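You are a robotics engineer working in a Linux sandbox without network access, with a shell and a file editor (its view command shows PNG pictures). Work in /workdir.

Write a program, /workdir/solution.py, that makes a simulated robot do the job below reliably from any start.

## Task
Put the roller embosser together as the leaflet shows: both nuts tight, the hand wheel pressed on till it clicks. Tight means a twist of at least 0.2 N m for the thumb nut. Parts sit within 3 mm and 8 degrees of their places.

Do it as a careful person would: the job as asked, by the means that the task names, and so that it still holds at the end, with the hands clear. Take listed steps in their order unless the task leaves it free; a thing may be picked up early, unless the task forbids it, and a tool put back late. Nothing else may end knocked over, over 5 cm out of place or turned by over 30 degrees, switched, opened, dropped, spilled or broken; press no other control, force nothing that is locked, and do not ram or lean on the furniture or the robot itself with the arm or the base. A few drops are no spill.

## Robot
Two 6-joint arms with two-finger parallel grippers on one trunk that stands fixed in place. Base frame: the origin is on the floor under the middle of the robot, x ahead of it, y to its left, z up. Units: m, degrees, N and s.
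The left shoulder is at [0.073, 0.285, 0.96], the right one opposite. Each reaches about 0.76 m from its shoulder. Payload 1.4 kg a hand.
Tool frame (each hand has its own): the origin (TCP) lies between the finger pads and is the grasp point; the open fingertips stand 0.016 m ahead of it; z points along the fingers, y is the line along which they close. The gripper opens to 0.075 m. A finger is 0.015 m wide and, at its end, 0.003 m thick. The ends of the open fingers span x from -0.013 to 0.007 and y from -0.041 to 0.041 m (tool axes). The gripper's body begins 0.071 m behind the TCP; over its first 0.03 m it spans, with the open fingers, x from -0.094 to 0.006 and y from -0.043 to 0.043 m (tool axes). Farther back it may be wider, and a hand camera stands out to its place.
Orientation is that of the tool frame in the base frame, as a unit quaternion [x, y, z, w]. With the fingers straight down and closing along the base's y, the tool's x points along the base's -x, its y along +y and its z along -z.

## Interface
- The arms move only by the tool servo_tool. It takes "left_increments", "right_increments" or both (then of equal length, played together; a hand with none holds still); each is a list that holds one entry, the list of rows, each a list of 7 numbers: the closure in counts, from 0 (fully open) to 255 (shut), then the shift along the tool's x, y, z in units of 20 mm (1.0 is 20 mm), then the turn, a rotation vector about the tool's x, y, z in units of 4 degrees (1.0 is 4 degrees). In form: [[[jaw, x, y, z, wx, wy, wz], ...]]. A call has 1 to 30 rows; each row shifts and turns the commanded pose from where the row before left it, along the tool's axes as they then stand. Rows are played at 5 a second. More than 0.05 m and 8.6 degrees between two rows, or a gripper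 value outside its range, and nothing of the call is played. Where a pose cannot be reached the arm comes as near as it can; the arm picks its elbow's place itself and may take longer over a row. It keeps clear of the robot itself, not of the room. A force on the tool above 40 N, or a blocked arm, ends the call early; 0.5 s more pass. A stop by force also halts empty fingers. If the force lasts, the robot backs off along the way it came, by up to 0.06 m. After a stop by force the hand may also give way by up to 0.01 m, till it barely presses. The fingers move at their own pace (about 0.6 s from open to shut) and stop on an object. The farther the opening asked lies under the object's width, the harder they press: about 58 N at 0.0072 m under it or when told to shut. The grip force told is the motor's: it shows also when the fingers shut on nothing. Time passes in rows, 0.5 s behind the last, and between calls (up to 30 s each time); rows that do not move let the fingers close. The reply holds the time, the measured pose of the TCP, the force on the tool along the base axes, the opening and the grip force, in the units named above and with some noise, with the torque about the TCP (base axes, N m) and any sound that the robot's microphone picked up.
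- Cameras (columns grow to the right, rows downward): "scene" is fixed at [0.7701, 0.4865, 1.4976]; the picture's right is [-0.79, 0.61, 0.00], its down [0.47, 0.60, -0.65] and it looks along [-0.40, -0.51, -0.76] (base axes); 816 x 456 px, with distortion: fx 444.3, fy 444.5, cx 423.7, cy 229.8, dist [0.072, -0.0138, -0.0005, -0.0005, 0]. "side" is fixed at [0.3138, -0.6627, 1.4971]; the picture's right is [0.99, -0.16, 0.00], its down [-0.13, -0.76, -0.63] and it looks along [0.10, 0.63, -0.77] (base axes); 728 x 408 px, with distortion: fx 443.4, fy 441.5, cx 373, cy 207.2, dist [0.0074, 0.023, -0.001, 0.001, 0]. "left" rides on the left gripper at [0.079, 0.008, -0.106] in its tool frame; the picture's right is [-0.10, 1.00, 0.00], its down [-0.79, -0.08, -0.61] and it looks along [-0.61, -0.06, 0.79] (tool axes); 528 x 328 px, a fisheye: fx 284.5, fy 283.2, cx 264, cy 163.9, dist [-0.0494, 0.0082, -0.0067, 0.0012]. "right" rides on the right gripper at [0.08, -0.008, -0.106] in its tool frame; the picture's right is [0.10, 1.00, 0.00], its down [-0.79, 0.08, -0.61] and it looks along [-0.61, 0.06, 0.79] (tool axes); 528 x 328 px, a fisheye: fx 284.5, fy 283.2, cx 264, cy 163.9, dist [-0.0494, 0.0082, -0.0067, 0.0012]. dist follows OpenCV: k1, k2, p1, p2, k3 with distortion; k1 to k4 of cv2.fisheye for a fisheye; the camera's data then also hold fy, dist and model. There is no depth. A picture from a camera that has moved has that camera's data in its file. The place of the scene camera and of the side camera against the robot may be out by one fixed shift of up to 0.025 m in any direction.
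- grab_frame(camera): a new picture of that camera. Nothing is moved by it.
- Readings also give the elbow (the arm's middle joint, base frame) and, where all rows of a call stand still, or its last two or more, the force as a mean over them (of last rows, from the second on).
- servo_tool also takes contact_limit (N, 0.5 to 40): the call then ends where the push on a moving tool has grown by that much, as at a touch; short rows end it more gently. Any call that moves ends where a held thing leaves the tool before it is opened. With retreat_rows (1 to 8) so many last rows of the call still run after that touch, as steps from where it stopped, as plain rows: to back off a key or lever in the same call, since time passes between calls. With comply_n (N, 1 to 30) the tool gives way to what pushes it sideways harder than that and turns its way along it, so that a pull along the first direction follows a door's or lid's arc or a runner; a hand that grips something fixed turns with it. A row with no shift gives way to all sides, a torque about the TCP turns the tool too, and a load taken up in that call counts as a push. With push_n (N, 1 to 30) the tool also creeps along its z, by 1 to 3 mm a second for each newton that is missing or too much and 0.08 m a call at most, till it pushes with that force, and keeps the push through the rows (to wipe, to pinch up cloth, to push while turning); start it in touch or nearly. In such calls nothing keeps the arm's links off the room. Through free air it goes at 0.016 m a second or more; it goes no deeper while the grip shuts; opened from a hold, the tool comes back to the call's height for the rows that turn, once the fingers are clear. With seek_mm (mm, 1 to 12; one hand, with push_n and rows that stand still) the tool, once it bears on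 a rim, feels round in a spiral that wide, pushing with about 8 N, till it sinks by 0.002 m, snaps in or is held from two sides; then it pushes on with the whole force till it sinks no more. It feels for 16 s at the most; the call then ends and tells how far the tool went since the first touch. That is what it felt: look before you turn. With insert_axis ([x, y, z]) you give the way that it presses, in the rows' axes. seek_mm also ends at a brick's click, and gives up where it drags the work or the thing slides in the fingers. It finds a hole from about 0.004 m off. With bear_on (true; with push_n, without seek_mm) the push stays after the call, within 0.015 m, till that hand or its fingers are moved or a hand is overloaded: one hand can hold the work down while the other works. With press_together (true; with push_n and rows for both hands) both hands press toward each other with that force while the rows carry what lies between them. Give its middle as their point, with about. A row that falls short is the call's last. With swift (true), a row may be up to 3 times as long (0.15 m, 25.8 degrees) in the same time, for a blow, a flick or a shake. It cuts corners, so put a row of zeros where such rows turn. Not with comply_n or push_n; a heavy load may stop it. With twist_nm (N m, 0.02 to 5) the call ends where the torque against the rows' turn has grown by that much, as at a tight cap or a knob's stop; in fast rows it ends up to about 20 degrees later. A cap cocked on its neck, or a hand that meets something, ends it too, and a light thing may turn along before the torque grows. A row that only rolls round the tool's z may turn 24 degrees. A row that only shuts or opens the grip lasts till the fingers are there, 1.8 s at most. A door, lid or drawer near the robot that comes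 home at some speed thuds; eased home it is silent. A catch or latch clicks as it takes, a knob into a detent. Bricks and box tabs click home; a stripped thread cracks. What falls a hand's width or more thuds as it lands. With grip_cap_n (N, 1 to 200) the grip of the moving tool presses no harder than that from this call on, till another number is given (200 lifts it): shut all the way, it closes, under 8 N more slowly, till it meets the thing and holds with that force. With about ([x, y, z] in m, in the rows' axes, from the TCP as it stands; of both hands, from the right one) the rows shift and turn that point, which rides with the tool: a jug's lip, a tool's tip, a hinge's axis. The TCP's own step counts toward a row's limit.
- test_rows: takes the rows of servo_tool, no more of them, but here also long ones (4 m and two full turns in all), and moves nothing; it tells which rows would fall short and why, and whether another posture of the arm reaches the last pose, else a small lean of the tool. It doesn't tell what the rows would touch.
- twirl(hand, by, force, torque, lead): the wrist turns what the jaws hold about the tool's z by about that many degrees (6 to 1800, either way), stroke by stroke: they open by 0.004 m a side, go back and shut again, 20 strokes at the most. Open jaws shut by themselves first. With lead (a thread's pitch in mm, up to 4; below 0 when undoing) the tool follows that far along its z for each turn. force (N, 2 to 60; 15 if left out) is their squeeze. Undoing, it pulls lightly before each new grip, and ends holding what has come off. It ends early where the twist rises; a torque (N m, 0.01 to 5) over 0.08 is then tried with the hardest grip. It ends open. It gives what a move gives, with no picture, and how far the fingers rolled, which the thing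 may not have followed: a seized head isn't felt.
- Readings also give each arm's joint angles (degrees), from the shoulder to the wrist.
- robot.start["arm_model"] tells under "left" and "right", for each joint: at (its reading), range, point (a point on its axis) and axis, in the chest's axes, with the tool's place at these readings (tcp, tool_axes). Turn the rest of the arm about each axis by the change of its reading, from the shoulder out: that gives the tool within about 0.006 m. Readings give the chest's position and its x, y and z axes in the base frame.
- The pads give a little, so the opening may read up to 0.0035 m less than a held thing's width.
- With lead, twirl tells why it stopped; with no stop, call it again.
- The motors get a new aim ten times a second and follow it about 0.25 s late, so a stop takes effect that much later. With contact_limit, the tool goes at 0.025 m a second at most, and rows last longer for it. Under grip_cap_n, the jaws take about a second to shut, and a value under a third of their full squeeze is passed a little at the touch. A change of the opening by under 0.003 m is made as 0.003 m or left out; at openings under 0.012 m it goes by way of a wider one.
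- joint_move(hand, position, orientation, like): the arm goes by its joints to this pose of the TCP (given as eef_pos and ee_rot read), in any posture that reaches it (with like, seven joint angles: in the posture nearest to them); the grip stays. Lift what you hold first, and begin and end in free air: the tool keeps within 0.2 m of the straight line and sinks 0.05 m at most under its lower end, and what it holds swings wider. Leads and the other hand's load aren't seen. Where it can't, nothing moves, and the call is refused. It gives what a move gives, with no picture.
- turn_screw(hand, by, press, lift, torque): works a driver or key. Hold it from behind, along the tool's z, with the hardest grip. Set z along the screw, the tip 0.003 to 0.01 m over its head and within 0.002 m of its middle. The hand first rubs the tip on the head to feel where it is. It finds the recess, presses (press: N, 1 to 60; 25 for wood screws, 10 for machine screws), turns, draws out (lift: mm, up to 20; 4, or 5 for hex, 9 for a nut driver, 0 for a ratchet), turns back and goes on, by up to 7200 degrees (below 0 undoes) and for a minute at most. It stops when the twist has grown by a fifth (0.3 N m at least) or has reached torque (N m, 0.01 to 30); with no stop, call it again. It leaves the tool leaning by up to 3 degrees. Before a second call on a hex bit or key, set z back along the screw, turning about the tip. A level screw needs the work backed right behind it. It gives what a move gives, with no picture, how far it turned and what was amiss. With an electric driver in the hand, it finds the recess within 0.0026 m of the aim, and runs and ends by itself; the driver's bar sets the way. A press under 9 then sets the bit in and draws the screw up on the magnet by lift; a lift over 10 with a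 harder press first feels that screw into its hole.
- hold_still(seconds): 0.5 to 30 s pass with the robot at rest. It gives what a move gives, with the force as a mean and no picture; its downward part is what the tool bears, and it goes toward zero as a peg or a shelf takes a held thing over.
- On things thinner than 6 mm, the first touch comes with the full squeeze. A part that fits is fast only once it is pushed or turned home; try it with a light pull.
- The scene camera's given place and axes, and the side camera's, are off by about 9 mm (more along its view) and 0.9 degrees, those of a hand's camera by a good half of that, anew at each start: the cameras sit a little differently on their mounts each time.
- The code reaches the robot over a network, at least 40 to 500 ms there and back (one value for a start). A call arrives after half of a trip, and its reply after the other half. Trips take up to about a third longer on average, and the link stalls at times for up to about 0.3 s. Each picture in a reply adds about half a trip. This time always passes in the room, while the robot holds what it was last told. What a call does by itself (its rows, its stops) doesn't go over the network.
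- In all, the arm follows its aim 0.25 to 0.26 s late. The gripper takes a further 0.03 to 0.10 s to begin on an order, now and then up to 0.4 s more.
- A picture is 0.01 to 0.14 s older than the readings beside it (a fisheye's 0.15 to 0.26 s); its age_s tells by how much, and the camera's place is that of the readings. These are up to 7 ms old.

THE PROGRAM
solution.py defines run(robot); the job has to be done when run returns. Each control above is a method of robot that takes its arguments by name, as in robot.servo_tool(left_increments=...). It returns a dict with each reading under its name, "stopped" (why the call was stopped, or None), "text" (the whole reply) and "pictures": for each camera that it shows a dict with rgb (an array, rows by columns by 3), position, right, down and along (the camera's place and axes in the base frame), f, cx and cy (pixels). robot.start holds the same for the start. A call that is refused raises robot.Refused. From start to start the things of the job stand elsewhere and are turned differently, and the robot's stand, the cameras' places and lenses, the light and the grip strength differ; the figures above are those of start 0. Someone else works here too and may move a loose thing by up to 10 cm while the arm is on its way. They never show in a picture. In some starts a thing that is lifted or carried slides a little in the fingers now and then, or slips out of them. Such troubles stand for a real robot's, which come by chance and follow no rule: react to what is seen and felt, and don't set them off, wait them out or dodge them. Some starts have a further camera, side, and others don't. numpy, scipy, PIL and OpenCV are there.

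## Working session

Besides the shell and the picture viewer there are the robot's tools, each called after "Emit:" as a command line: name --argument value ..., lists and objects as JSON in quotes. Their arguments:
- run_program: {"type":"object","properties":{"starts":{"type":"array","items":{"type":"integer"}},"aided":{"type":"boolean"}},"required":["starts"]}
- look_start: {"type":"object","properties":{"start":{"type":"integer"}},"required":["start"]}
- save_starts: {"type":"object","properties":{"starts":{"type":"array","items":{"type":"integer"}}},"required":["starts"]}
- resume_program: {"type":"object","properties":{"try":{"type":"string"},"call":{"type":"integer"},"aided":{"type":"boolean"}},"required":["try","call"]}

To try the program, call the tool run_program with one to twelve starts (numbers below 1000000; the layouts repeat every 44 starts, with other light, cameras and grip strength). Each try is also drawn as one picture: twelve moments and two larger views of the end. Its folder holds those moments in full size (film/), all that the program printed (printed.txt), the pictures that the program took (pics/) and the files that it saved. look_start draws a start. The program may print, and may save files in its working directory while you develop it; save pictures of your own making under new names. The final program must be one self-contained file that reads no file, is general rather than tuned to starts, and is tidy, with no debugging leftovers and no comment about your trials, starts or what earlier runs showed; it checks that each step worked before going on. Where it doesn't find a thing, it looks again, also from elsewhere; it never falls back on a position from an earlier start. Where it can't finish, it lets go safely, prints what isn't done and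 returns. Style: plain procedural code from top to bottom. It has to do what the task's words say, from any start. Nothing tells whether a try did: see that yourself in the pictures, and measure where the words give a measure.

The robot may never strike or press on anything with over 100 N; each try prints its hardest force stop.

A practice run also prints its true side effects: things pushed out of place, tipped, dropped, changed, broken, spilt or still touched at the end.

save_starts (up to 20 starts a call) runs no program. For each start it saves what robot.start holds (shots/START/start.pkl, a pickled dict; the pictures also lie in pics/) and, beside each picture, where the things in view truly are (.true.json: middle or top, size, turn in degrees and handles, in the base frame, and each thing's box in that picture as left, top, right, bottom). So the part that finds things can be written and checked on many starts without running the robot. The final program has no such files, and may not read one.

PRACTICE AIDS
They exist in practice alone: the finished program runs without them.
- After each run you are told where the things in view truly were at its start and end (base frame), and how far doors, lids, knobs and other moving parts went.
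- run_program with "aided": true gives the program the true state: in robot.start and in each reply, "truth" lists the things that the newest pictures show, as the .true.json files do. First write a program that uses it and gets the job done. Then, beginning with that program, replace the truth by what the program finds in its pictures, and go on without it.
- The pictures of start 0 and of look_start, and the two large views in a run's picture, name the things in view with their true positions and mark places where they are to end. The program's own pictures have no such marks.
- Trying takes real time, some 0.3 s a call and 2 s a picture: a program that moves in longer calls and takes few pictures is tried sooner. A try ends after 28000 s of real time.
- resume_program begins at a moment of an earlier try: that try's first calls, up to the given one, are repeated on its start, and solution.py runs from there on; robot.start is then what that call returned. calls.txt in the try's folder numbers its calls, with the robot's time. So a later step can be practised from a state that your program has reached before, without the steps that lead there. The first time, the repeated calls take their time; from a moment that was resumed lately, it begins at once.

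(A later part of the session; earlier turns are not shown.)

```bash
cd /workdir; cat src/k_plan.py src/l_handle.py src/m_seat.py
```

```text
# ---------------------------------------------------------------- planning how to take a part and where to put it

def seat(kind, name, y, z, x=0.0, turned=np.eye(4)):
    return {"kind": kind, "name": name, "pose": shift(x * MM, y * MM, z * MM) @ turned}


def pair(kind, name, z, turned=np.eye(4)):
    return [seat(kind, name, AXIS_Y, z, x, turned) for x in (-SLOT_X, SLOT_X)]


# The parts' places in the frame, in the leaflet's order.
SEATS = (pair("half", "lower half bearing", SILL + 7) + [seat("rubber", "rubber roller", AXIS_Y, SILL + 14)]
         + pair("double", "double bearing", SILL + 29) + [seat("flower", "flower roller", AXIS_Y, SILL + 44)]
         + pair("half", "upper half bearing", SILL + 51, turn(X, 180)) + pair("pad", "spring pad", SILL + 64)
         + [seat("bridge", "top bridge", AXIS_Y, POST_TOP + 3)]
         + [seat("nut", "thumb nut", AXIS_Y + s * STUD_Y, POST_TOP + 11, s * SLOT_X) for s in (-1, 1)]
         + [seat("feed", "feed plate", FEED_Y, FEED_TOP + 5.5), seat("wheel", "hand wheel", AXIS_Y, SILL + 14, 104)])
SLIDERS = ("half", "double", "pad")
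HALF_TURNS = [np.eye(4), turn(Z, 180)]
ALL_HALF_TURNS = HALF_TURNS + [turn(X, 180), turn(Y, 180)]
ROLLS = [turn(X, angle) for angle in range(0, 360, 10)]
# The turns after which a part is the same as before.
SYMMETRIES = {"half": HALF_TURNS, "double": ALL_HALF_TURNS, "pad": ALL_HALF_TURNS, "bridge": HALF_TURNS, "feed": HALF_TURNS,
              "rubber": ROLLS, "flower": ROLLS, "wheel": ROLLS,
              "nut": [turn(Z, angle) @ turn(X, over) for angle in range(0, 360, 15) for over in (0, 180)]}


def patch(*boxes):
    """Points a millimetre apart on flat boxes."""
    return np.vstack([np.stack(np.meshgrid(*[spaced(*sorted(span), 1) for span in np.reshape(box, (3, 2))]), -1).reshape(-1, 3) for box in boxes])


def pinches(axis, width, lobes, anchors, depths, least, angles=range(0, 360, 10), extra=0.0):
    """Grasps across an axis, with an anchor so far before the TCP, whose fingers cover the least area (mm2) of each lobe."""
    closing, first, found = np.eye(3)[axis], Z if axis < 2 else X, []
    for angle in angles:
        along = -spin(np.radians(angle) * closing) @ first
        for sign in (1, -1):
            axes = np.transpose([np.cross(sign * closing, along), sign * closing, along])
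            for anchor in anchors:
                for aside, depth in [(aside, depth) for aside in (0, -4) for depth in depths]:
                    tcp = anchor - axes @ (aside, 0, depth)
                    x, _, z = np.transpose((np.vstack(lobes) - tcp) @ axes)
                    covered = (z < 14.5) & (x < 5.5) & (x > np.interp(-z, -FINGER[:, 0], FINGER[:, 1]) + 1)
                    area = min(part.sum() for part in np.split(covered, len(lobes)))
                    if area >= least:
                        cost = extra + 12 * np.sqrt(least / area) + 0.3 * abs(aside) + 0.08 * np.linalg.norm(anchor)
                        found.append((pose(axes, tcp * MM), width * MM, cost, axis))
    return found


def slider_grasps(height, upper, lower):
    top, middle = height / 2, [np.zeros(3)]
    face = patch((0, 0, -5.5, 5.5, lower - top, top - upper), *[(0, 0, t * 5.5, t * 16, -top, top) for t in (-1, 1)])
    depths = (5, 9, 12, 15, 19) if height > 20 else (5, 8, 10, 11.5, 13, 14.5)
    return (pinches(0, 19, [face], middle, depths, 40)
            + pinches(1, 32, [patch((s * 6.5, s * 9.5, 0, 0, -top, top)) for s in (-1, 1)], middle, depths, 5, extra=8)
            + pinches(2, height, [patch((-9.5, 9.5, t * 5.5, t * 11, 0, 0)) for t in (-1, 1)], middle, (5, 8, 10), 8, extra=5))


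def make_grasps(kind):
    """The grasps of a kind of part: poses of the tool in its frame, widths, costs and closing axes."""
    from_above, middle = range(-50, 51, 10), [np.zeros(3)]
    if kind in SLIDERS:
        found = slider_grasps(*{"half": (14, 5, 0), "double": (30, 5, 5), "pad": (12, 0, 0)}[kind])
    elif kind in ("rubber", "flower"):
        found = pinches(1, 30, [patch((-49, 49, 0, 0, -1.5, 1.5))], np.outer((0, -15, 15, -28, 28), X), (5, 8), 30, from_above)
    elif kind == "bridge":
        found = pinches(1, 24, [patch((-66, 66, 0, 0, -3, 3))], np.outer((0, -25, 25), X), (9, 11, 12.5, 14), 18, from_above)
        found += pinches(0, 24, [patch((80, 80, 13, 30, -3, 3))], [np.array([80, 22.5, 0])], (11, 12.5, 14), 15, from_above, 30)
        found += pinches(0, 24, [patch((80, 80, -13, -30, -3, 3))], [np.array([80, -22.5, 0])], (11, 12.5, 14), 15, from_above, 30)
    elif kind == "feed":
        found = pinches(1, 44, [patch((-66, 66, 0, 0, -5.5, -1.5))], np.outer((0, -20, 20), X) - 3.5 * Z, (8, 10, 12), 25, from_above)
        found += pinches(0, 3, [patch((48.5, 48.5, -22, 22, -1.5, 5.5))], [np.array([48.5, 0, 2])], (11, 12.5, 14), 20, from_above, 30)
    elif kind == "nut":
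        found = pinches(1, 26, [patch((-1.5, 1.5, 0, 0, -5, 5))], middle, (9, 11, 12, 13.5), 12, range(-90, 91, 10))
        found += pinches(2, 10, [patch((-9, 9, -9, 9, 0, 0))], middle, (10, 14), 40, [90], 5)
    else:
        found = pinches(1, 48, [patch((-7, 7, 0, 0, -1.5, 1.5))], middle, (3, 6, 9), 25, range(-90, 91, 10))
        found += pinches(0, 14, [patch((0, 0, -17, 17, -17, 17))], middle, (10, 18), 60, [0], 5)
    return dict(zip(("poses", "widths", "costs", "axes"), map(np.array, zip(*found))))


def rise_past(pieces, points, direction, margin):
    """How far the points have to move in a direction to be past the convex pieces, grown by the margin, for good."""
    planes, starts = np.vstack(pieces), np.cumsum([0] + [len(piece) for piece in pieces[:-1]])
    slope = planes[:, :3] @ direction
    slope[np.abs(slope) < 1e-6] = 1e-6
    where = (margin - planes[:, 3:] - planes[:, :3] @ points.T) / slope[:, None]
    leave = np.minimum.reduceat(np.where(slope[:, None] > 0, where, np.inf), starts)
    enter = np.maximum.reduceat(np.where(slope[:, None] < 0, where, -np.inf), starts)
    return leave[enter < leave].max(initial=-1.0)


def needed_rise(tool, opening, things, direction, margin):
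    """How far the gripper has to be drawn back in a direction to be clear of the things from there on."""
    gripper, rises = gripper_shape(opening), [-1.0]
    for thing in things:
        local = inverse(thing["pose"]) @ tool
        points, corners, way = apply(local, gripper["points"]), thing["shape"]["corners"], direction @ thing["pose"][:3, :3]
        low, high = corners.min(0) - 0.03, corners.max(0) + 0.03
        near = ((points > low) & (points < high)).all(1)
        if near.any():
            rises.append(rise_past(thing["shape"]["pieces"], points[near], way, margin))
            if thing["kind"] not in ("ground", "leaflet", "stand"):
                edges = apply(inverse(local), thing["shape"]["points"][::2])
                rises.append(rise_past(gripper["pieces"], edges[np.abs(edges[:, 1]) < 0.07], -direction @ tool[:3, :3], margin))
    return max(rises)


LOWEST_POINTS = np.array([(x, y, z) for x, half_width, z in ((6, 0, 16), (-4.7, 0, 16), (-13.2, 0, 8), (-94, 30, -42), (-96, 48, -56),
                                                             (8, 48, -56), (98, 22, -92)) for y in (-half_width, half_width)]) * MM
LEAST_GAP = {"bridge": 0.2 * MM, "nut": 0.8 * MM}


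def reach_costs(cell, tools):
    """For each arm and tool pose, a cost that grows with the tilt and near the joints' ends; infinite beyond them."""
    costs = []
    for arm in cell["arms"]:
        room = joint_room(arm, tools)
        close = np.maximum(0.15 - np.hypot(*(tools[:, :2, 3] - arm["shoulder"][:2]).T), 0)
        roll = np.abs(np.degrees(joints_at(arm, tools)[:, 4:])) @ (0.05, 0.03)
        costs.append(np.where(room > 0, 0.2 * np.maximum(9 - room, 0) ** 2 + 1000 * close + roll, np.inf))
    return np.array(costs) + 0.005 * np.degrees(np.arccos(np.clip(-tools[:, 2, 2], -1, 1))) ** 2


def station(cell, kind, where, role):
    """A pose of a part with the costs of holding it there, by arm, symmetric pose and grasp."""
    if kind not in cell["grasps"]:
        cell["grasps"][kind] = make_grasps(kind)
    grasps, poses = cell["grasps"][kind], where @ np.array(SYMMETRIES[kind])
    usable = poses[:, 2, :3] @ grasps["poses"][:, :3, 2].T < -0.55
    if role == "seat":
        usable &= (grasps["axes"] == (0 if kind in SLIDERS else 1))
    variant, grasp = np.nonzero(usable)
    tools = poses[variant] @ grasps["poses"][grasp]
    heights = tools[:, 2, :3] @ LOWEST_POINTS.T + tools[:, 2, 3:] - np.abs(tools[:, 2, 1:2]) * grasps["widths"][grasp, None] / 2
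    above = heights.min(1) > cell["mat"]["pose"][2, 3] - (0 if role == "stage" else MAT_THICKNESS * MM)
    costs = np.full((2,) + usable.shape, np.inf, np.float32)
    costs[:, variant[above], grasp[above]] = reach_costs(cell, tools[above]) + grasps["costs"][grasp[above]] / 2
    return {"kind": kind, "poses": poses, "role": role, "costs": costs, "best": costs.min(1), "checked": {}}


def check_grasp(cell, thing, place, variant, grasp):
    """Raises the cost of a grasp at a station by what stands in its way. Notes the opening and the rise that it needs."""
    kind, grasps = thing["kind"], cell["grasps"][thing["kind"]]
    tool, width = place["poses"][variant] @ grasps["poses"][grasp], grasps["widths"][grasp]
    others = [other for other in cell["things"] + [cell["rests"], cell["leaflet"]] if other is not thing]
    if place["role"] == "seat":
        way = cell["frame"]["pose"][:3, 0] if kind == "wheel" else Z
        opening = width + 5 * MM
        rise = max(needed_rise(tool, opening, others + [cell["ground"]], way, 1.5 * MM),
                   needed_rise(tool, width, others, way, 1.5 * MM), 0)
        extra = 700 * rise if rise <= MOST_DROP.get(kind, 0) else np.inf
    else:
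        opening, rise, extra = width, 0, np.inf
        for side, margin, cost in ((7, 3, 0), (4.5, 2, 6), (3, 0.8, 20)):
            opening = min(width + 2 * side * MM, 0.074)
            if (needed_rise(tool, opening, [cell["ground"]], Z, LEAST_GAP.get(kind, 1.2 * MM)) <= 0
                    and needed_rise(tool, opening, others, -tool[:3, 2], margin * MM) <= 0):
                extra = cost
                break
        eye = apply(tool, cell["arms"][0]["mount"][:3, 3] * (1, 0, 1) - HOVER * Z)
        extra += 40 * blocked(STAND["shape"]["pieces"], place["poses"][0][None, :3, 3] - 0.015 * X, eye)[0]
    if needed_rise(tool, opening, [STAND], Z, 0.012) > 0:
        extra = np.inf
    place["checked"][variant, grasp] = {"opening": opening, "rise": rise}
    place["costs"][:, variant, grasp] += extra
    place["best"][:, grasp] = place["costs"][:, :, grasp].min(1)


MOST_DROP = {"half": 18 * MM, "double": 12 * MM, "pad": 6 * MM, "rubber": 3 * MM, "flower": 3 * MM}
REGRASP_COST = 45
HOVER = 0.04


def cheapest_way(start, stages, goal):
    """The cheapest series of moves from the start by way of up to two stages: its cost, and for each move its ends, arm and grasp."""
    arriving = [goal["best"]]
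    if stages:
        tables = np.array([stage["best"] for stage in stages])
        onward = []
        for _ in range(2):
            onward.append((tables + arriving[-1]).min((1, 2)) + REGRASP_COST)
            arriving.append((tables + onward[-1][:, None, None]).min(0))
    totals = [(start["best"] + table).min() for table in arriving]
    moves, here = [], start
    for level in range(int(np.argmin(totals)), -1, -1):
        arm, grasp = np.unravel_index((here["best"] + arriving[level]).argmin(), here["best"].shape)
        there = stages[np.argmin(tables[:, arm, grasp] + onward[level - 1])] if level else goal
        moves.append((here, there, arm, grasp))
        here = there
    return min(totals), moves


def checked_way(cell, thing, start, stages, goal):
    """The cheapest way all of whose grasps are free of obstacles."""
    for _ in range(1500):
        cost, moves = cheapest_way(start, stages, goal)
        ends = [(place, place["costs"][arm, :, grasp].argmin(), grasp) for here, there, arm, grasp in moves for place in (here, there)]
        unchecked = [end for end in ends if end[1:] not in end[0]["checked"]]
        if not unchecked or cost == np.inf:
            return cost, moves
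        for end in unchecked:
            check_grasp(cell, thing, *end)
    return np.inf, []


def free_spots(cell, thing, avoid=()):
    """For each arm a spot on the mat that it reaches well and that has room round it."""
    radius = thing["shape"]["radius"]
    limits = MAT_HALF * MM - min(radius, 0.06) - 0.012
    spots = apply(cell["mat"]["pose"], GRID[::3, ::3][(np.abs(GRID[::3, ::3, :2]) < limits).all(2)])
    others = [other for other in cell["things"] + [cell["rests"]] + list(avoid) if other is not thing]
    tops = [apply(other["pose"], other["shape"]["points"][::6]) for other in others]
    room = np.min([(np.linalg.norm(spots[:, None, :2] - top[:, :2], axis=2) - 0.6 * (top[:, 2] - spots[0, 2])).min(1) for top in tops], 0) - radius
    for other in others:
        room[distance_to(other["shape"]["pieces"], apply(inverse(other["pose"]), spots + 3 * MM * Z)) < 0] = -1
    costs = [np.abs(np.linalg.norm((spots - arm["shoulder"])[:, :2], axis=1) - 0.31) + 4 * np.maximum(0.03 - room, 0) for arm in cell["arms"]]
    return [spots[cost.argmin()] for cost in costs]


def stages_for(cell, thing, goal, avoid=()):
    """Stations on free spots of the mat, where the part lies as it does now or as it will in the frame."""
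    kind, found = thing["kind"], []
    lies = [(lie, period) for lie, period in LIES[kind] if kind == "half" or lie is not ON_END]
    if kind in ("rubber", "flower"):
        return found
    for spot in free_spots(cell, thing, avoid):
        for lie, period in lies:
            for yaw in range(0, period, 15):
                placed = make_thing(kind, resting(cell, kind, shift(*spot) @ turn(Z, yaw) @ lie))
                if lie is not ON_END and not any(overlap(placed, other) for other in cell["things"] + [cell["rests"]] if other is not thing):
                    found.append(station(cell, kind, placed["pose"], "stage"))
    return found


def first_move(cell, thing, cost, moves):
    if cost == np.inf:
        return None
    here, there, arm, grasp = moves[0]
    taken, put = [place["costs"][arm, :, grasp].argmin() for place in (here, there)]
    grasps = cell["grasps"][thing["kind"]]
    return {"cost": cost, "moves": len(moves), "thing": thing, "arm": cell["arms"][arm], "grasp": grasps["poses"][grasp], "width": grasps["widths"][grasp],
            "symmetry": SYMMETRIES[thing["kind"]][taken], "opening": here["checked"][taken, grasp]["opening"],
            "end": there["poses"][put], "final": there["role"] == "seat", "release": there["checked"][put, grasp]}


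def plan_move(cell, things, where):
    """The next move of whichever of the parts is most easily brought to a pose in the frame, or None."""
    goal = station(cell, things[0]["kind"], where, "seat")
    starts = [station(cell, thing["kind"], thing["pose"], "start") for thing in things]
    plans = [first_move(cell, thing, *checked_way(cell, thing, start, [], goal)) for thing, start in zip(things, starts)]
    if min([plan["cost"] for plan in plans if plan], default=np.inf) > REGRASP_COST + 25:
        stages = stages_for(cell, things[0], goal)
        plans = [first_move(cell, thing, *checked_way(cell, thing, start, stages, goal)) for thing, start in zip(things, starts)]
    return min([plan for plan in plans if plan], key=lambda plan: plan["cost"], default=None)


# ---------------------------------------------------------------- taking a part and setting it down

def advance(cell, arm, tool, speed=0.08, share=1.0, **options):
    """Moves the command by what lies between the tool and a pose, so that the arm's present lag is made up for."""
    step = share * gap(arm["read"], reading_for(arm, tool))
    return play(cell, [(arm, line(arm["aim"], nudged(arm["aim"], step), speed))], **options)


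def settle_at(cell, arm, tool, tolerance=0.8 * MM, tries=3):
    for _ in range(tries):
        distance, angle = apart(tool_now(arm), tool)
        if distance > tolerance or angle > 0.8:
            advance(cell, arm, tool, share=0.85)


def refit(cell, view, thing):
    """Fits a loose part to a close view. Returns whether it is still about there."""
    kind, guesses = thing["kind"], []
    for look_alike in [np.eye(4)] + [turn(X, 180)] * (kind == "half"):
        guess = make_thing(kind, thing["pose"] @ look_alike, spread_of((3.5 * MM, 3.5 * MM, 1.5 * MM), (1.5, 1.5, 6 if kind in SLIDERS else 1.5)))
        others = [other for other in cell["things"] if other is not thing]
        search_thing([view], guess, others)
        settle(cell, [view], guess, others, (4, 3, 2))
        guesses.append(guess)
    if max(guess["support"] for guess in guesses) < LEAST_SUPPORT[kind] + 0.12 and SHAPES[kind]["radius"] < 0.04:
        study_colours(cell, view, thing)
        turns = [pose(cell["mat"]["pose"][:3, :3]) @ one for one in orientations(kind)]
        guesses += filter(None, [fit_at(cell, [view], [evidence(view, kind)], kind, thing["pose"][:3, 3], turns, others, 0.014)])
    best = max(guesses, key=merit)
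    thing["pose"], thing["support"] = best["pose"], best["support"]
    return best["support"] > LEAST_SUPPORT[kind] and best["seen"] > 60


def grasp_pose(plan):
    """The planned grasp on the part as it is now known."""
    return plan["thing"]["pose"] @ plan["symmetry"] @ plan["grasp"]


def hover_over(cell, plan):
    """Brings the open fingers over the part and looks at it. Returns whether it is there."""
    arm = plan["arm"]
    park(cell, other_arm(cell, arm))
    arm["asked"] = max(plan["opening"], 0.04)
    travel(cell, arm, grasp_pose(plan) @ shift(z=-HOVER))
    view = take_view(cell, arm)
    align(cell, view, plan["thing"])
    return refit(cell, view, plan["thing"])


def take(cell, plan):
    """Closes the fingers on the part and lifts it. Returns whether it is in the hand."""
    arm, thing, tool = plan["arm"], plan["thing"], grasp_pose(plan)
    arm["asked"] = plan["opening"]
    advance(cell, arm, tool @ shift(z=-0.018))
    settle_at(cell, arm, tool @ shift(z=-0.018), 1.2 * MM, 2)
    advance(cell, arm, tool)
    settle_at(cell, arm, tool, 1.2 * MM, 1)
    set_opening(cell, arm, 0.0)
    holds = abs(arm["opening"] - plan["width"] + MM) < 3 * MM
    if holds:
        in_hand = inverse(tool_now(arm)) @ thing["pose"] @ plan["symmetry"]
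        arm["held"], arm["in hand"] = thing, squared_up(in_hand, inverse(plan["grasp"]))
        arm["as taken"] = arm["in hand"]
    else:
        set_opening(cell, arm, plan["opening"])
    advance(cell, arm, shift(z=0.03) @ tool_now(arm))
    return holds and still_held(arm, plan)


def squared_up(in_hand, planned):
    """The pose in the hand that the closing fingers leave: as planned, but for what can slide between flat pads."""
    return nudged(planned, gap(planned, in_hand) * (1, 0, 1, 0, 1, 0))


def still_held(arm, plan):
    if abs(arm["opening"] - plan["width"] + MM) > 3 * MM:
        arm["held"] = None
    return arm["held"] is not None


def let_go(cell, arm, opening, away):
    """Opens the fingers and draws the hand back."""
    set_opening(cell, arm, opening)
    arm["held"] = None
    advance(cell, arm, shift(*away) @ tool_now(arm))


def move_frame(cell, where):
    """Notes a new pose of the frame, with all that is in it."""
    for thing in cell["things"]:
        if thing["seat"]:
            thing["pose"] = where @ thing["seat"]["pose"]
    cell["frame"]["pose"] = where


def look_at_frame(cell, arm, doubt=1.0):
    """Takes a view and fits the frame, the hand's place and the pose of what it holds. Returns the view."""
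    view, held = take_view(cell, arm), arm["held"]
    frame = make_thing("frame", cell["frame"]["pose"], spread_of((2.5 * MM * doubt, 2.5 * MM * doubt, 0.01 * MM), (0.01, 0.01, doubt)))
    others = [thing for thing in cell["things"] if thing is not cell["frame"]]
    view["camera"] = tool_now(arm) @ arm["mount"]
    search_camera(view, [frame], others, spread_of(2 * MM * doubt, 0.6 * doubt))
    adjust([view], [frame], (4, 3, 3, 2, 2), others, CAMERA_SPREAD)
    move_frame(cell, frame["pose"])
    cell["frame"]["support"] = frame["support"]
    arm["beyond"] = gap(true_tool(arm, arm["read"]), view["camera"] @ inverse(arm["mount"]))
    if held:
        tool = tool_now(arm)
        held["pose"], held["spread"] = tool @ arm["in hand"], spread_of((1.5 * MM, 0.6 * MM, 1.2 * MM), (1.2, 4, 1.2), tool[:3, :3])
        held["expected"] = tool @ arm["as taken"]
        search_thing([view], held, cell["things"])
        adjust([view], [held], (4, 3, 3, 2, 2), cell["things"])
        del held["expected"]
        arm["in hand"] = inverse(tool) @ held["pose"]
    return view


# ---------------------------------------------------------------- putting parts into the frame

def tool_for(cell, arm, place, rise=0.0):
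    """The tool pose that has the held part so far over a place given in the frame's own axes."""
    return cell["frame"]["pose"] @ shift(z=rise) @ place @ inverse(arm["in hand"])


def rise_now(cell, arm, place):
    return apply(inverse(cell["frame"]["pose"]), arm["held"]["pose"][:3, 3])[2] - place[2, 3]


def ring(radius, axes):
    """Shifts that go once round, ending a millimetre farther out than they begin."""
    angles = np.arange(8) * np.pi / 4
    return (radius + np.arange(8) * MM / 8)[:, None] * np.c_[np.cos(angles), np.sin(angles)] @ axes[:3, :2].T


def lower(cell, arm, place, goal, slack):
    """Lowers the held part to a rise over its place, feeling round in growing rings wherever it rests on something."""
    middle, start, radius = arm["aim"], rise_now(cell, arm, place), 0.0
    lag = (arm["aim"] - arm["read"])[:3, 3]
    while radius < 7 * MM:
        before = rise_now(cell, arm, place)
        if before < goal + slack:
            return True
        pressed = shift(z=max(before - 8 * MM, goal - (3 * MM if goal else 6 * MM) * (radius > 0 or not goal)) - start) @ middle
        way = [shift(*step) @ pressed for step in ring(radius, cell["frame"]["pose"])] if radius else line(arm["aim"], pressed, 0.03)
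        if not play(cell, [(arm, way)]):
            return False
        trace(cell, arm, place, radius)
        if rise_now(cell, arm, place) > before - 3 * MM:
            radius = radius + MM if radius else 1.5 * MM
        elif radius:
            middle, radius = shift(*(arm["read"][:3, 3] + lag - middle[:3, 3])[:2]) @ middle, 0.0
    return False


def entry_rise(kind, place):
    """The rise over its place at which a part meets what guides it."""
    top = {"bridge": STUD_TOP, "nut": STUD_TOP, "feed": FEED_PIN_TOP}.get(kind, POST_TOP) * MM
    return top - (apply(place, SHAPES[kind]["corners"])[:, 2].min() if kind not in ("rubber", "flower") else place[2, 3] - 7 * MM)


def line_up(cell, arm, place, rise):
    """Brings the held part to rest over its place, looking again after each long correction."""
    for _ in range(3):
        view = look_at_frame(cell, arm)
        distance, angle = apart(tool_now(arm), tool_for(cell, arm, place, rise))
        note_look(cell, arm, view, place)
        settle_at(cell, arm, tool_for(cell, arm, place, rise), 0.6 * MM)
        if distance < 0.012 and angle < 3:
            break


def put_in(cell, plan):
    arm, kind = plan["arm"], plan["thing"]["kind"]
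    place, goal = inverse(cell["frame"]["pose"]) @ plan["end"], plan["release"]["rise"]
    entry = entry_rise(kind, place)
    travel(cell, arm, tool_for(cell, arm, place, entry + 10 * MM))
    line_up(cell, arm, place, entry + 5 * MM)
    if kind in ("rubber", "flower"):
        advance(cell, arm, tool_for(cell, arm, place, 16 * MM), 0.05)
        line_up(cell, arm, place, 12 * MM)
    done = lower(cell, arm, place, goal, 2.5 * MM)
    let_go(cell, arm, plan["release"]["opening"], 0.02 * Z)
    return done
```

```bash
cd /workdir; cat src/g_detect.py src/j_survey.py
```

```text
# ---------------------------------------------------------------- finding the parts

# Mean and scatter of log(red / green), log(blue / green) and log(brightness), with the table top as white.
COLOURS = {"frame": ((0.62, 0.16, -0.05), (0.22, 0.09, 0.45)), "bridge": ((0.56, 0.15, 0.0), (0.2, 0.09, 0.4)),
           "pad": ((1.45, -0.15, -0.3), (0.33, 0.15, 0.7)), "half": ((0.16, -0.92, -0.3), (0.15, 0.3, 0.9)),
           "flower": ((0.19, -1.05, -0.1), (0.13, 0.32, 0.5)), "wheel": ((-1.3, -0.02, -0.6), (0.33, 0.12, 0.6)),
           "rubber": ((0.03, 0.0, -2.05), (0.14, 0.14, 0.45)), "double": ((0.02, -0.1, -0.5), (0.12, 0.14, 0.65)),
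           "nut": ((-0.06, 0.09, 0.1), (0.08, 0.11, 0.5)), "feed": ((-0.04, 0.04, 0.3), (0.06, 0.07, 0.3)),
           "mat": ((-0.36, -0.16, -0.92), (0.09, 0.08, 0.32)), "wood": ((0.11, -0.3, -0.15), (0.07, 0.13, 0.3))}
# The ways a part can lie, each with the turn about the vertical after which it looks the same.
UPRIGHT, ON_SIDE, ON_END = np.eye(4), turn(Y, 90), turn(X, 90)
LIES = {"half": [(UPRIGHT, 180), (turn(X, 180), 180), (ON_SIDE, 360), (ON_END, 360)],
        "double": [(UPRIGHT, 180), (ON_SIDE, 180), (ON_END, 180)], "pad": [(UPRIGHT, 180), (ON_SIDE, 180), (ON_END, 180)],
        "nut": [(UPRIGHT, 1), (ON_END, 180)], "wheel": [(UPRIGHT, 180), (ON_SIDE, 1)],
        "frame": [(UPRIGHT, 360)], "rubber": [(UPRIGHT, 360)], "flower": [(UPRIGHT, 180)],
        "bridge": [(UPRIGHT, 180)], "feed": [(UPRIGHT, 180)]}
# The share of its edges that the pictures have to bear out for a part to count as found.
LEAST_SUPPORT = {"frame": 0.27, "bridge": 0.36, "rubber": 0.23, "flower": 0.22, "feed": 0.36, "wheel": 0.33,
                 "pad": 0.33, "half": 0.33, "double": 0.38, "nut": 0.52}
STUB = np.outer(np.arange(96, 110), X) * MM
GRID = np.stack(np.meshgrid(np.arange(-204, 261, 4), np.arange(-580, 561, 4), [0], indexing="ij"), -1)[:, :, 0] * MM


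def beyond_mat(cell, points):
    """How far outside the mat's edge the points lie, along the mat's x and y."""
    return np.abs(apply(inverse(cell["mat"]["pose"]), points)[..., :2]) - MAT_HALF * MM


def ground_height(cell, points):
    return cell["mat"]["pose"][2, 3] - MAT_THICKNESS * MM * (beyond_mat(cell, points).max(-1) > 0)


def resting(cell, kind, where):
    """The pose moved up or down till the part's lowest corners are on the ground."""
    corners = apply(where, SHAPES[kind]["corners"])
    lowest = corners[:, 2].min()
    return shift(z=ground_height(cell, corners[corners[:, 2] < lowest + 1.5 * MM].mean(0)) - lowest) @ where


def bell(features, mean, scatter):
    return np.exp(-0.5 * np.square((features - np.float32(mean)) / np.float32(scatter)) @ np.ones(3, np.float32)) / np.float32(np.prod(scatter))


def study_colours(cell, view, sought=None):
    """Adds to a view its colour features, how likely each pixel is bare ground, and which pixels nothing known covers."""
    logs = np.log(balanced(view) + 0.04)
    features = np.dstack([logs[..., 0] - logs[..., 1], logs[..., 2] - logs[..., 1], logs.max(2)])
    features[view["rgb"].max(2) > 245, 1] *= 1.5
    rows, columns = logs.shape[:2]
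    coarse = np.stack(np.meshgrid(np.arange(0.5, columns, 2), np.arange(0.5, rows, 2)), -1)
    view["rays"] = sight_lines(view["lens"], coarse)
    ground = on_plane(view["camera"], view["rays"], cell["mat"]["pose"][2, 3])
    outside = cv2.resize(beyond_mat(cell, ground).max(1).reshape(coarse.shape[:2]), (columns, rows))
    table, small = np.zeros(3, np.float32), features[::4, ::4]
    for scatter in ((0.08, 0.08, 0.35), (0.04, 0.05, 0.15)):
        weights = (bell(small, table, scatter) * (outside[::4, ::4] > 0))[:, :, None] + np.float32(1e-3)
        table = cv2.GaussianBlur(small * weights, (0, 0), 6) / cv2.GaussianBlur(weights, (0, 0), 6)[:, :, None]
    view["features"] = features.astype(np.float16)
    view["ground"] = ((outside > -3 * MM) * bell(features, cv2.resize(table, (columns, rows)), (0.035, 0.045, 0.11))
                      + (outside < 3 * MM) * bell(features, *COLOURS["mat"])
                      + np.where(np.abs(outside + 3 * MM) < 8 * MM, 1, 0.03) * bell(features, *COLOURS["wood"])).astype(np.float32)
    view["open"] = np.ones(coarse.shape[:2], np.float32)
    cover(view, gripper_shape(view["opening"])["pieces"][:7], view["camera"] @ inverse(view["arm"]["mount"]), 0.2)
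    for thing in [cell["rests"], STAND] + cell["things"]:
        if thing is not sought:
            cover(view, thing["shape"]["pieces"], thing["pose"], thing["shape"]["radius"])


def cover(view, pieces, where, radius):
    """Marks the pixels that show these convex pieces."""
    camera = inverse(where) @ view["camera"]
    rays = view["rays"] @ camera[:3, :3].T
    near = np.flatnonzero(np.linalg.norm(np.cross(rays, camera[:3, 3]), axis=1) < radius + 2 * MM)
    view["open"].flat[near[blocked(pieces, camera[:3, 3] + rays[near], camera[:3, 3], 1.5 * MM)]] = 0


def evidence(view, kind):
    """For each pixel, from -1 (surely not the colour of this kind of part) to 1 (surely so)."""
    own = bell(view["features"].astype(np.float32), *COLOURS[kind])
    return cv2.morphologyEx((own - view["ground"] - 1) / (own + view["ground"] + 1), cv2.MORPH_OPEN, np.ones((3, 3)))


def openness(view, pixels):
    return sample(view["open"], pixels / 2 - 0.25) * in_picture(view, pixels)


def from_above(cell, views, images, height):
    """What the images show on the grid, at a height over the ground, and how well each place is seen."""
    points = apply(cell["mat"]["pose"], GRID.reshape(-1, 3))
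    points[:, 2] = ground_height(cell, points) + height
    total, weights = 0, 1e-9
    for view, image in zip(views, images):
        local = apply(inverse(view["camera"]), points)
        pixels = project(view["lens"], local)
        weight = openness(view, pixels) * (0.3 / np.linalg.norm(local, axis=1)) ** 5
        total, weights = total + weight * sample(image, pixels), weights + weight
    return ((total - 0.02) / (weights + 0.02)).reshape(GRID.shape[:2]).astype(np.float32), weights.reshape(GRID.shape[:2])


def orientations(kind):
    step = 15 if SHAPES[kind]["radius"] < 0.04 else 4
    return [turn(Z, yaw) @ lie for lie, period in LIES[kind] for yaw in range(0, period, step)]


def likely_places(cell, views, images, kind, count):
    """Places where a patch has the part's colour and outline from above, each with the orientations that suit it."""
    shape, turns = SHAPES[kind], orientations(kind)
    above = from_above(cell, views, images, {"double": 20, "wheel": 24, "rubber": 18, "flower": 18}.get(kind, 10) * MM)[0]
    if kind not in ("frame", "bridge"):
        length = 19 if shape["radius"] < 0.04 else 45
        above -= np.maximum(*[cv2.morphologyEx(above, cv2.MORPH_OPEN, np.ones(size)) for size in ((1, length), (length, 1))]) + 1
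    half, scores = int(shape["radius"] / (4 * MM)) + 3, []
    skin = shape["skin"][np.abs(shape["skin"][:, 0]) < (0.05 if kind in ("rubber", "flower") else 1)]
    for where in turns:
        inside = np.zeros((2 * half + 1, 2 * half + 1), np.float32)
        inside[tuple((half + apply(where, skin)[:, :2] / (4 * MM)).round().astype(int).T)] = 1
        around = cv2.dilate(inside, np.ones((5, 5))) - inside
        scores.append(cv2.filter2D(above, -1, inside / inside.sum() - 0.4 * around / around.sum()).astype(np.float16))
    scores = np.array(scores)
    best, places = scores.max(0).astype(float), []
    best[(GRID[..., 0] > 0.172) & (GRID[..., 1] > -0.36) & (GRID[..., 1] < 0.12 + 0.12 * (shape["radius"] < 0.04))] = -9
    while len(places) < count and best.max() > -0.45:
        row, column = np.unravel_index(best.argmax(), best.shape)
        local = scores[:, row, column]
        suited = local > local.max() - (0.16 if shape["radius"] > 0.04 else 9)
        turned = pose(cell["mat"]["pose"][:3, :3])
        places.append((apply(cell["mat"]["pose"], GRID[row, column]), [turned @ where for where, keep in zip(turns, suited) if keep]))
        best[np.linalg.norm(GRID - GRID[row, column], axis=2) < max(0.022, 0.4 * shape["radius"])] = -9
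    return places


def best_views(views, place, count):
    """The numbers of the views that show a place best."""
    marks = []
    for view in views:
        local = apply(inverse(view["camera"]), place + 0.015 * np.array([X + Z, Z - X, Y + Z, Z - Y, Z]))
        marks.append(openness(view, project(view["lens"], local)).mean() ** 2 / np.linalg.norm(local[-1]) ** 2)
    return [k for k in np.argsort(marks)[::-1][:count] if marks[k] > 0.2 * max(marks)]


def rate_pose(view, field, image, kind, where, moves):
    """How well edges and colour bear out a part at this pose plus each of the moves, and how much of it is in view."""
    shape, in_camera = SHAPES[kind], inverse(view["camera"]) @ where
    eye, moves = inverse(in_camera)[:3, 3], moves @ view["camera"][:3, :3]
    edges = drawn_edges(view, in_camera, *outline(shape, eye), shape["step"])
    if edges["length"].sum() < 30:
        return np.zeros(len(moves)), np.zeros(len(moves)), 0.0
    edges = thinned(edges, 48 if shape["radius"] < 0.04 else 120)
    weights = openness(view, edges["pixels"]) / len(edges["pixels"])
    lines = agreement(field, edges["pixels"] + np.einsum("nij,mj->mni", edges["drift"], moves), edges["normals"]) @ weights
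    facing = (shape["normals"] * unit(eye - shape["skin"])).sum(1).clip(0)
    if kind in ("rubber", "flower"):
        facing *= np.abs(shape["skin"][:, 0]) < 0.049
    chosen = np.searchsorted(np.cumsum(facing), spaced(0, facing.sum(), facing.sum() / 40))
    pixels, slope = project(view["lens"], apply(in_camera, shape["skin"][chosen]), True)
    colour = sample(image, pixels + np.einsum("nij,mj->mni", slope, moves)) @ openness(view, pixels) / len(pixels)
    return lines, colour, weights.sum()


def leaning(cell, kind, place, turns):
    """The orientations, and those that the part takes where it hangs over the edge of the mat."""
    beyond = beyond_mat(cell, place)
    if abs(beyond.max()) > 0.024 or SHAPES[kind]["radius"] > 0.04:
        return turns
    outward = cell["mat"]["pose"][:3, beyond.argmax()]
    axis = np.cross(Z, outward * np.sign(outward @ (place - cell["mat"]["pose"][:3, 3])))
    return turns + [turn(axis, tilt) @ where for tilt in (20, 31, 43) for where in turns if abs(where[2, 1]) < 0.5]


def settle(cell, views, thing, others, reaches=(3, 3, 2)):
    """Fits a part that lies on the ground; a part that comes out nearly level is fitted again as level."""
    kind = thing["kind"]
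    raised, tilted = kind in ("bridge", "feed"), kind == "bridge" or np.abs(thing["pose"][2, :3]).max() < np.cos(np.radians(1))
    for _ in range(2):
        thing["spread"] = spread_of((4 * MM, 4 * MM, (5 if raised else 0.8) * MM), (6, 6, 8) if tilted else (0.3, 0.3, 8))
        adjust(views, [thing], reaches, others)
        axis = np.abs(thing["pose"][2, :3]).argmax()
        up = thing["pose"][:3, axis] * np.sign(thing["pose"][2, axis])
        if kind != "bridge" and angle_between(up, Z) < 7:
            thing["pose"], tilted = nudged(thing["pose"], np.r_[0, 0, 0, np.cross(up, Z)]), False
        if _ == 0 and not raised:
            thing["pose"] = resting(cell, kind, thing["pose"])


def merit(thing):
    """The length of a fitted thing's edges that is borne out, less what chance would give."""
    return thing["seen"] * (thing["support"] - 0.24)


def bareness(views, points):
    """How much the views show of bare ground where these points are."""
    pixels = [project(view["lens"], apply(inverse(view["camera"]), points)) for view in views]
    bare = [sample(view["ground"] / (view["ground"] + 20), places) - 0.5 for view, places in zip(views, pixels)]
    return sum(values @ openness(view, places) for view, places, values in zip(views, pixels, bare))


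def fit_at(cell, views, images, kind, place, turns, others, reach=0.008):
    """The part near a place that suits the views best, with its mark, or None."""
    chosen = best_views(views, place, 3)
    if not chosen:
        return None
    views, images = [views[k] for k in chosen], [images[k] for k in chosen]
    nearness = min(np.linalg.norm(view["camera"][:3, 3] - place) for view in views)
    fields = [line_field(view, 1.6 if nearness > 0.22 else 2.2) for view in views]
    colour_weight = 0.08 if kind == "double" else 0.25
    heights = {"bridge": (0, 4, 8, 12), "feed": (0, 8)}.get(kind, (0,))
    moves = np.stack(np.meshgrid(*[np.arange(-reach, reach + 1e-6, 2 * MM)] * 2, np.array(heights) * MM), -1).reshape(-1, 3)

    def rate(where, steps):
        lines, colour, seen = zip(*[rate_pose(*shown, kind, where, steps) for shown in zip(views, fields, images)])
        return sum(lines) / (sum(seen) + 0.1), sum(colour) / (sum(seen) + 0.1)

    guesses, fitted = [], []
    for where in leaning(cell, kind, place, turns):
        where = resting(cell, kind, shift(*place) @ where)
        lines, colour = rate(where, moves)
        marks = lines + colour_weight * colour
        guesses.append((marks.max(), shift(*moves[marks.argmax()]) @ where))
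    for _, where in sorted(guesses, key=lambda guess: -guess[0])[:5]:
        thing = make_thing(kind, where, spread_of((3 * MM, 3 * MM, 4 * MM), (9, 5, 2)))
        if kind == "bridge":
            thing["spread"] = spread_of((3 * MM, 3 * MM, 4 * MM), (10, 5, 2), where[:3, :3])
            search_thing(views, thing, others)
        settle(cell, views, thing, others)
        thing["colour"] = rate(thing["pose"], np.zeros((1, 3)))[1][0]
        fitted.append(thing)
    best = max(fitted, key=lambda thing: merit(thing) / fitted[0]["seen"] + colour_weight * thing["colour"])
    if kind == "half":
        over = make_thing(kind, best["pose"] @ turn(X, 180))
        settle(cell, views, over, others)
        best = dict(max(best, over, key=merit), colour=best["colour"])
    if kind == "rubber" and bareness(views, apply(best["pose"], STUB)) > bareness(views, apply(best["pose"], -STUB)):
        best["pose"] = best["pose"] @ turn(Z, 180)
        settle(cell, views, best, others)
    return best


def overlap(a, b):
    """Whether two parts would be in each other's place."""
    return (distance_to(b["shape"]["pieces"], apply(inverse(b["pose"]) @ a["pose"], a["shape"]["skin"])) < 0).mean() > 0.04


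# ---------------------------------------------------------------- surveying the table

NEARLY_SHUT = 0.014
SURVEY_SPOTS = {"left": [(-50, 270), (140, 330), (80, 60), (-110, 60)],
                "right": [(-110, -80), (60, -170), (-70, -270), (150, -400), (20, -440), (-120, -430)]}


class Trouble(Exception):
    """A step did not work; the message says which."""


def first_views(cell):
    """The pictures of the start and one from each arm's resting place. They tell how the cameras sit and where the mat is."""
    views = [make_view(arm, cell["robot"].start["pictures"][arm["hand"]], arm["opening"]) for arm in cell["arms"]]
    ways = []
    for arm in cell["arms"]:
        arm["asked"] = NEARLY_SHUT
        way = through_joints(arm, park_joints(arm))
        ways.append((arm, way + way[-1:]))
    play(cell, ways)
    return views + [take_view(cell, arm) for arm in cell["arms"]]


def view_of(cell, arm, spot, distance, aside=0):
    park(cell, other_arm(cell, arm))
    if not arm["held"]:
        arm["asked"] = NEARLY_SHUT
    travel(cell, arm, viewpoint(cell, arm, spot, distance, aside)[0])
    return take_view(cell, arm)


def tour(cell, arm, aside=0):
    return [view_of(cell, arm, apply(cell["mat"]["pose"], (x * MM, y * MM, 0)), 0.29, aside) for x, y in SURVEY_SPOTS[arm["hand"]]]


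def best_viewer(cell, spot):
    return min((arm for arm in cell["arms"] if not arm["held"]), key=lambda arm: np.linalg.norm(spot - arm["shoulder"]))


def align(cell, view, doubted=None):
    """Fits a view's camera to the mat and to the parts that lie where they are known to."""
    known = [dict(thing, spread=spread_of(0.7 * MM, 0.5)) for thing in [cell["mat"]] + cell["things"] if thing is not doubted]
    known = [thing for thing in known if np.linalg.norm(thing["pose"][:3, 3] - view["camera"][:3, 3]) < 0.25 + thing["shape"]["radius"]]
    search_camera(view, known, known, spread_of(2 * MM, 0.5))
    adjust([view], known, (3, 3, 2), known, CAMERA_SPREAD)
    view["arm"]["beyond"] = gap(true_tool(view["arm"], view["read"]), view["camera"] @ inverse(view["arm"]["mount"]))


def prepare(cell, view):
    align(cell, view)
    study_colours(cell, view)
    return view


def missing(cell, kind):
    return COUNTS[kind] - sum(thing["kind"] == kind for thing in cell["things"])


def accept(cell, views, thing):
    """Adds a part to those known, if it is borne out and in no other's place."""
    if not thing or thing["seen"] < 60 or thing["support"] < LEAST_SUPPORT[thing["kind"]] or thing["colour"] < -0.55:
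        return False
    if any(overlap(thing, other) for other in cell["things"]):
        return False
    cell["things"].append(thing)
    for view in views:
        cover(view, thing["shape"]["pieces"], thing["pose"], thing["shape"]["radius"])
    return True


def find_parts(cell, views, kind, closer_looks=0):
    """Finds the missing parts of a kind in the views, taking so many closer views of places that are in doubt."""
    images = [evidence(view, kind) for view in views]
    for place, turns in likely_places(cell, views, images, kind, 2 * missing(cell, kind) + 3):
        taken = any(distance_to(thing["shape"]["pieces"], apply(inverse(thing["pose"]), place + 0.01 * Z)[None])[0] < 0.006 for thing in cell["things"])
        if missing(cell, kind) and not taken:
            if closer_looks:
                distance = 0.19 if SHAPES[kind]["radius"] < 0.04 else 0.25
                views.append(prepare(cell, view_of(cell, best_viewer(cell, place), place, distance, 30)))
                images.append(evidence(views[-1], kind))
                closer_looks -= 1
            accept(cell, views, fit_at(cell, views, images, kind, place, turns, cell["things"], 0.02 if kind == "double" else 0.008))


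def fit_together(cell, views):
    """Fits the mat, the parts, the cameras and the arms' errors to each other."""
    mat, things = cell["mat"], cell["things"]
    mat["spread"] = spread_of(4 * MM, (0.001, 0.001, 2))
    for thing in things:
        level = np.abs(thing["pose"][2, :3]).max() > np.cos(np.radians(0.5)) and thing["kind"] != "bridge"
        thing["spread"] = spread_of(4 * MM, (0.1, 0.1, 4) if level else 4)
    for arm in cell["arms"]:
        arm["error"] = usual_error(arm)
    adjust(views, [mat] + things, (4, 4, 3, 2, 2, 2), things, CAMERA_SPREAD, cell["arms"])
    cell["ground"], cell["rests"] = make_thing("ground", mat["pose"]), make_thing("rests", mat["pose"])
    cell["leaflet"] = make_thing("leaflet", mat["pose"] @ LEAFLET_ON_MAT)


def study_views(cell, views):
    for arm in cell["arms"]:
        find_white(arm, [view for view in views if view["arm"] is arm])
    cell["mat"] = find_mat(views)
    align_with_mat(views, cell["mat"], cell["arms"])
    fit_together(cell, views)
    for view in views:
        study_colours(cell, view)
    for kind in COUNTS:
        find_parts(cell, views, kind)
        if kind in ("frame", "feed"):
            for view in views:
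                search_camera(view, [cell["mat"]] + cell["things"], cell["things"], spread_of(4 * MM, 1.2))
            fit_together(cell, views)
    fit_together(cell, views)
    for arm in cell["arms"]:
        arm["error weights"] = 0.5 * (arm["fit weights"] + arm["error weights"])


def survey(cell):
    """Finds the mat and the parts, and learns by how much each arm's readings are out."""
    views = first_views(cell)
    for arm in cell["arms"]:
        own = [view for view in views if view["arm"] is arm]
        find_mount(arm, own)
        find_white(arm, own)
    cell["mat"] = find_mat(views)
    if not cell["mat"]:
        raise Trouble("the mat with the kit was not found")
    for arm in cell["arms"]:
        views += tour(cell, arm)
    study_views(cell, views)
    for kind in COUNTS:
        if missing(cell, kind):
            find_parts(cell, views, kind, 3)
    if missing(cell, "frame"):
        search(cell, "frame")
    if missing(cell, "frame"):
        raise Trouble("the frame was not found")
    cell["frame"] = next(thing for thing in cell["things"] if thing["kind"] == "frame")


def search(cell, kind, near=None):
    """Looks for a missing part: round the place where it was, then over the whole table, each time from other sides."""
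    for aside in (0, 40, -40):
        views = []
        if near is not None:
            views += [prepare(cell, view_of(cell, best_viewer(cell, near), near + offset * Y, 0.3, aside)) for offset in (0.04, -0.04)]
            find_parts(cell, views, kind, 0)
        if missing(cell, kind):
            views += [prepare(cell, view) for arm in cell["arms"] if not arm["held"] for view in tour(cell, arm, aside)]
            find_parts(cell, views, kind, 0)
        if missing(cell, kind):
            find_parts(cell, views, kind, 4)
        if not missing(cell, kind):
            return
```

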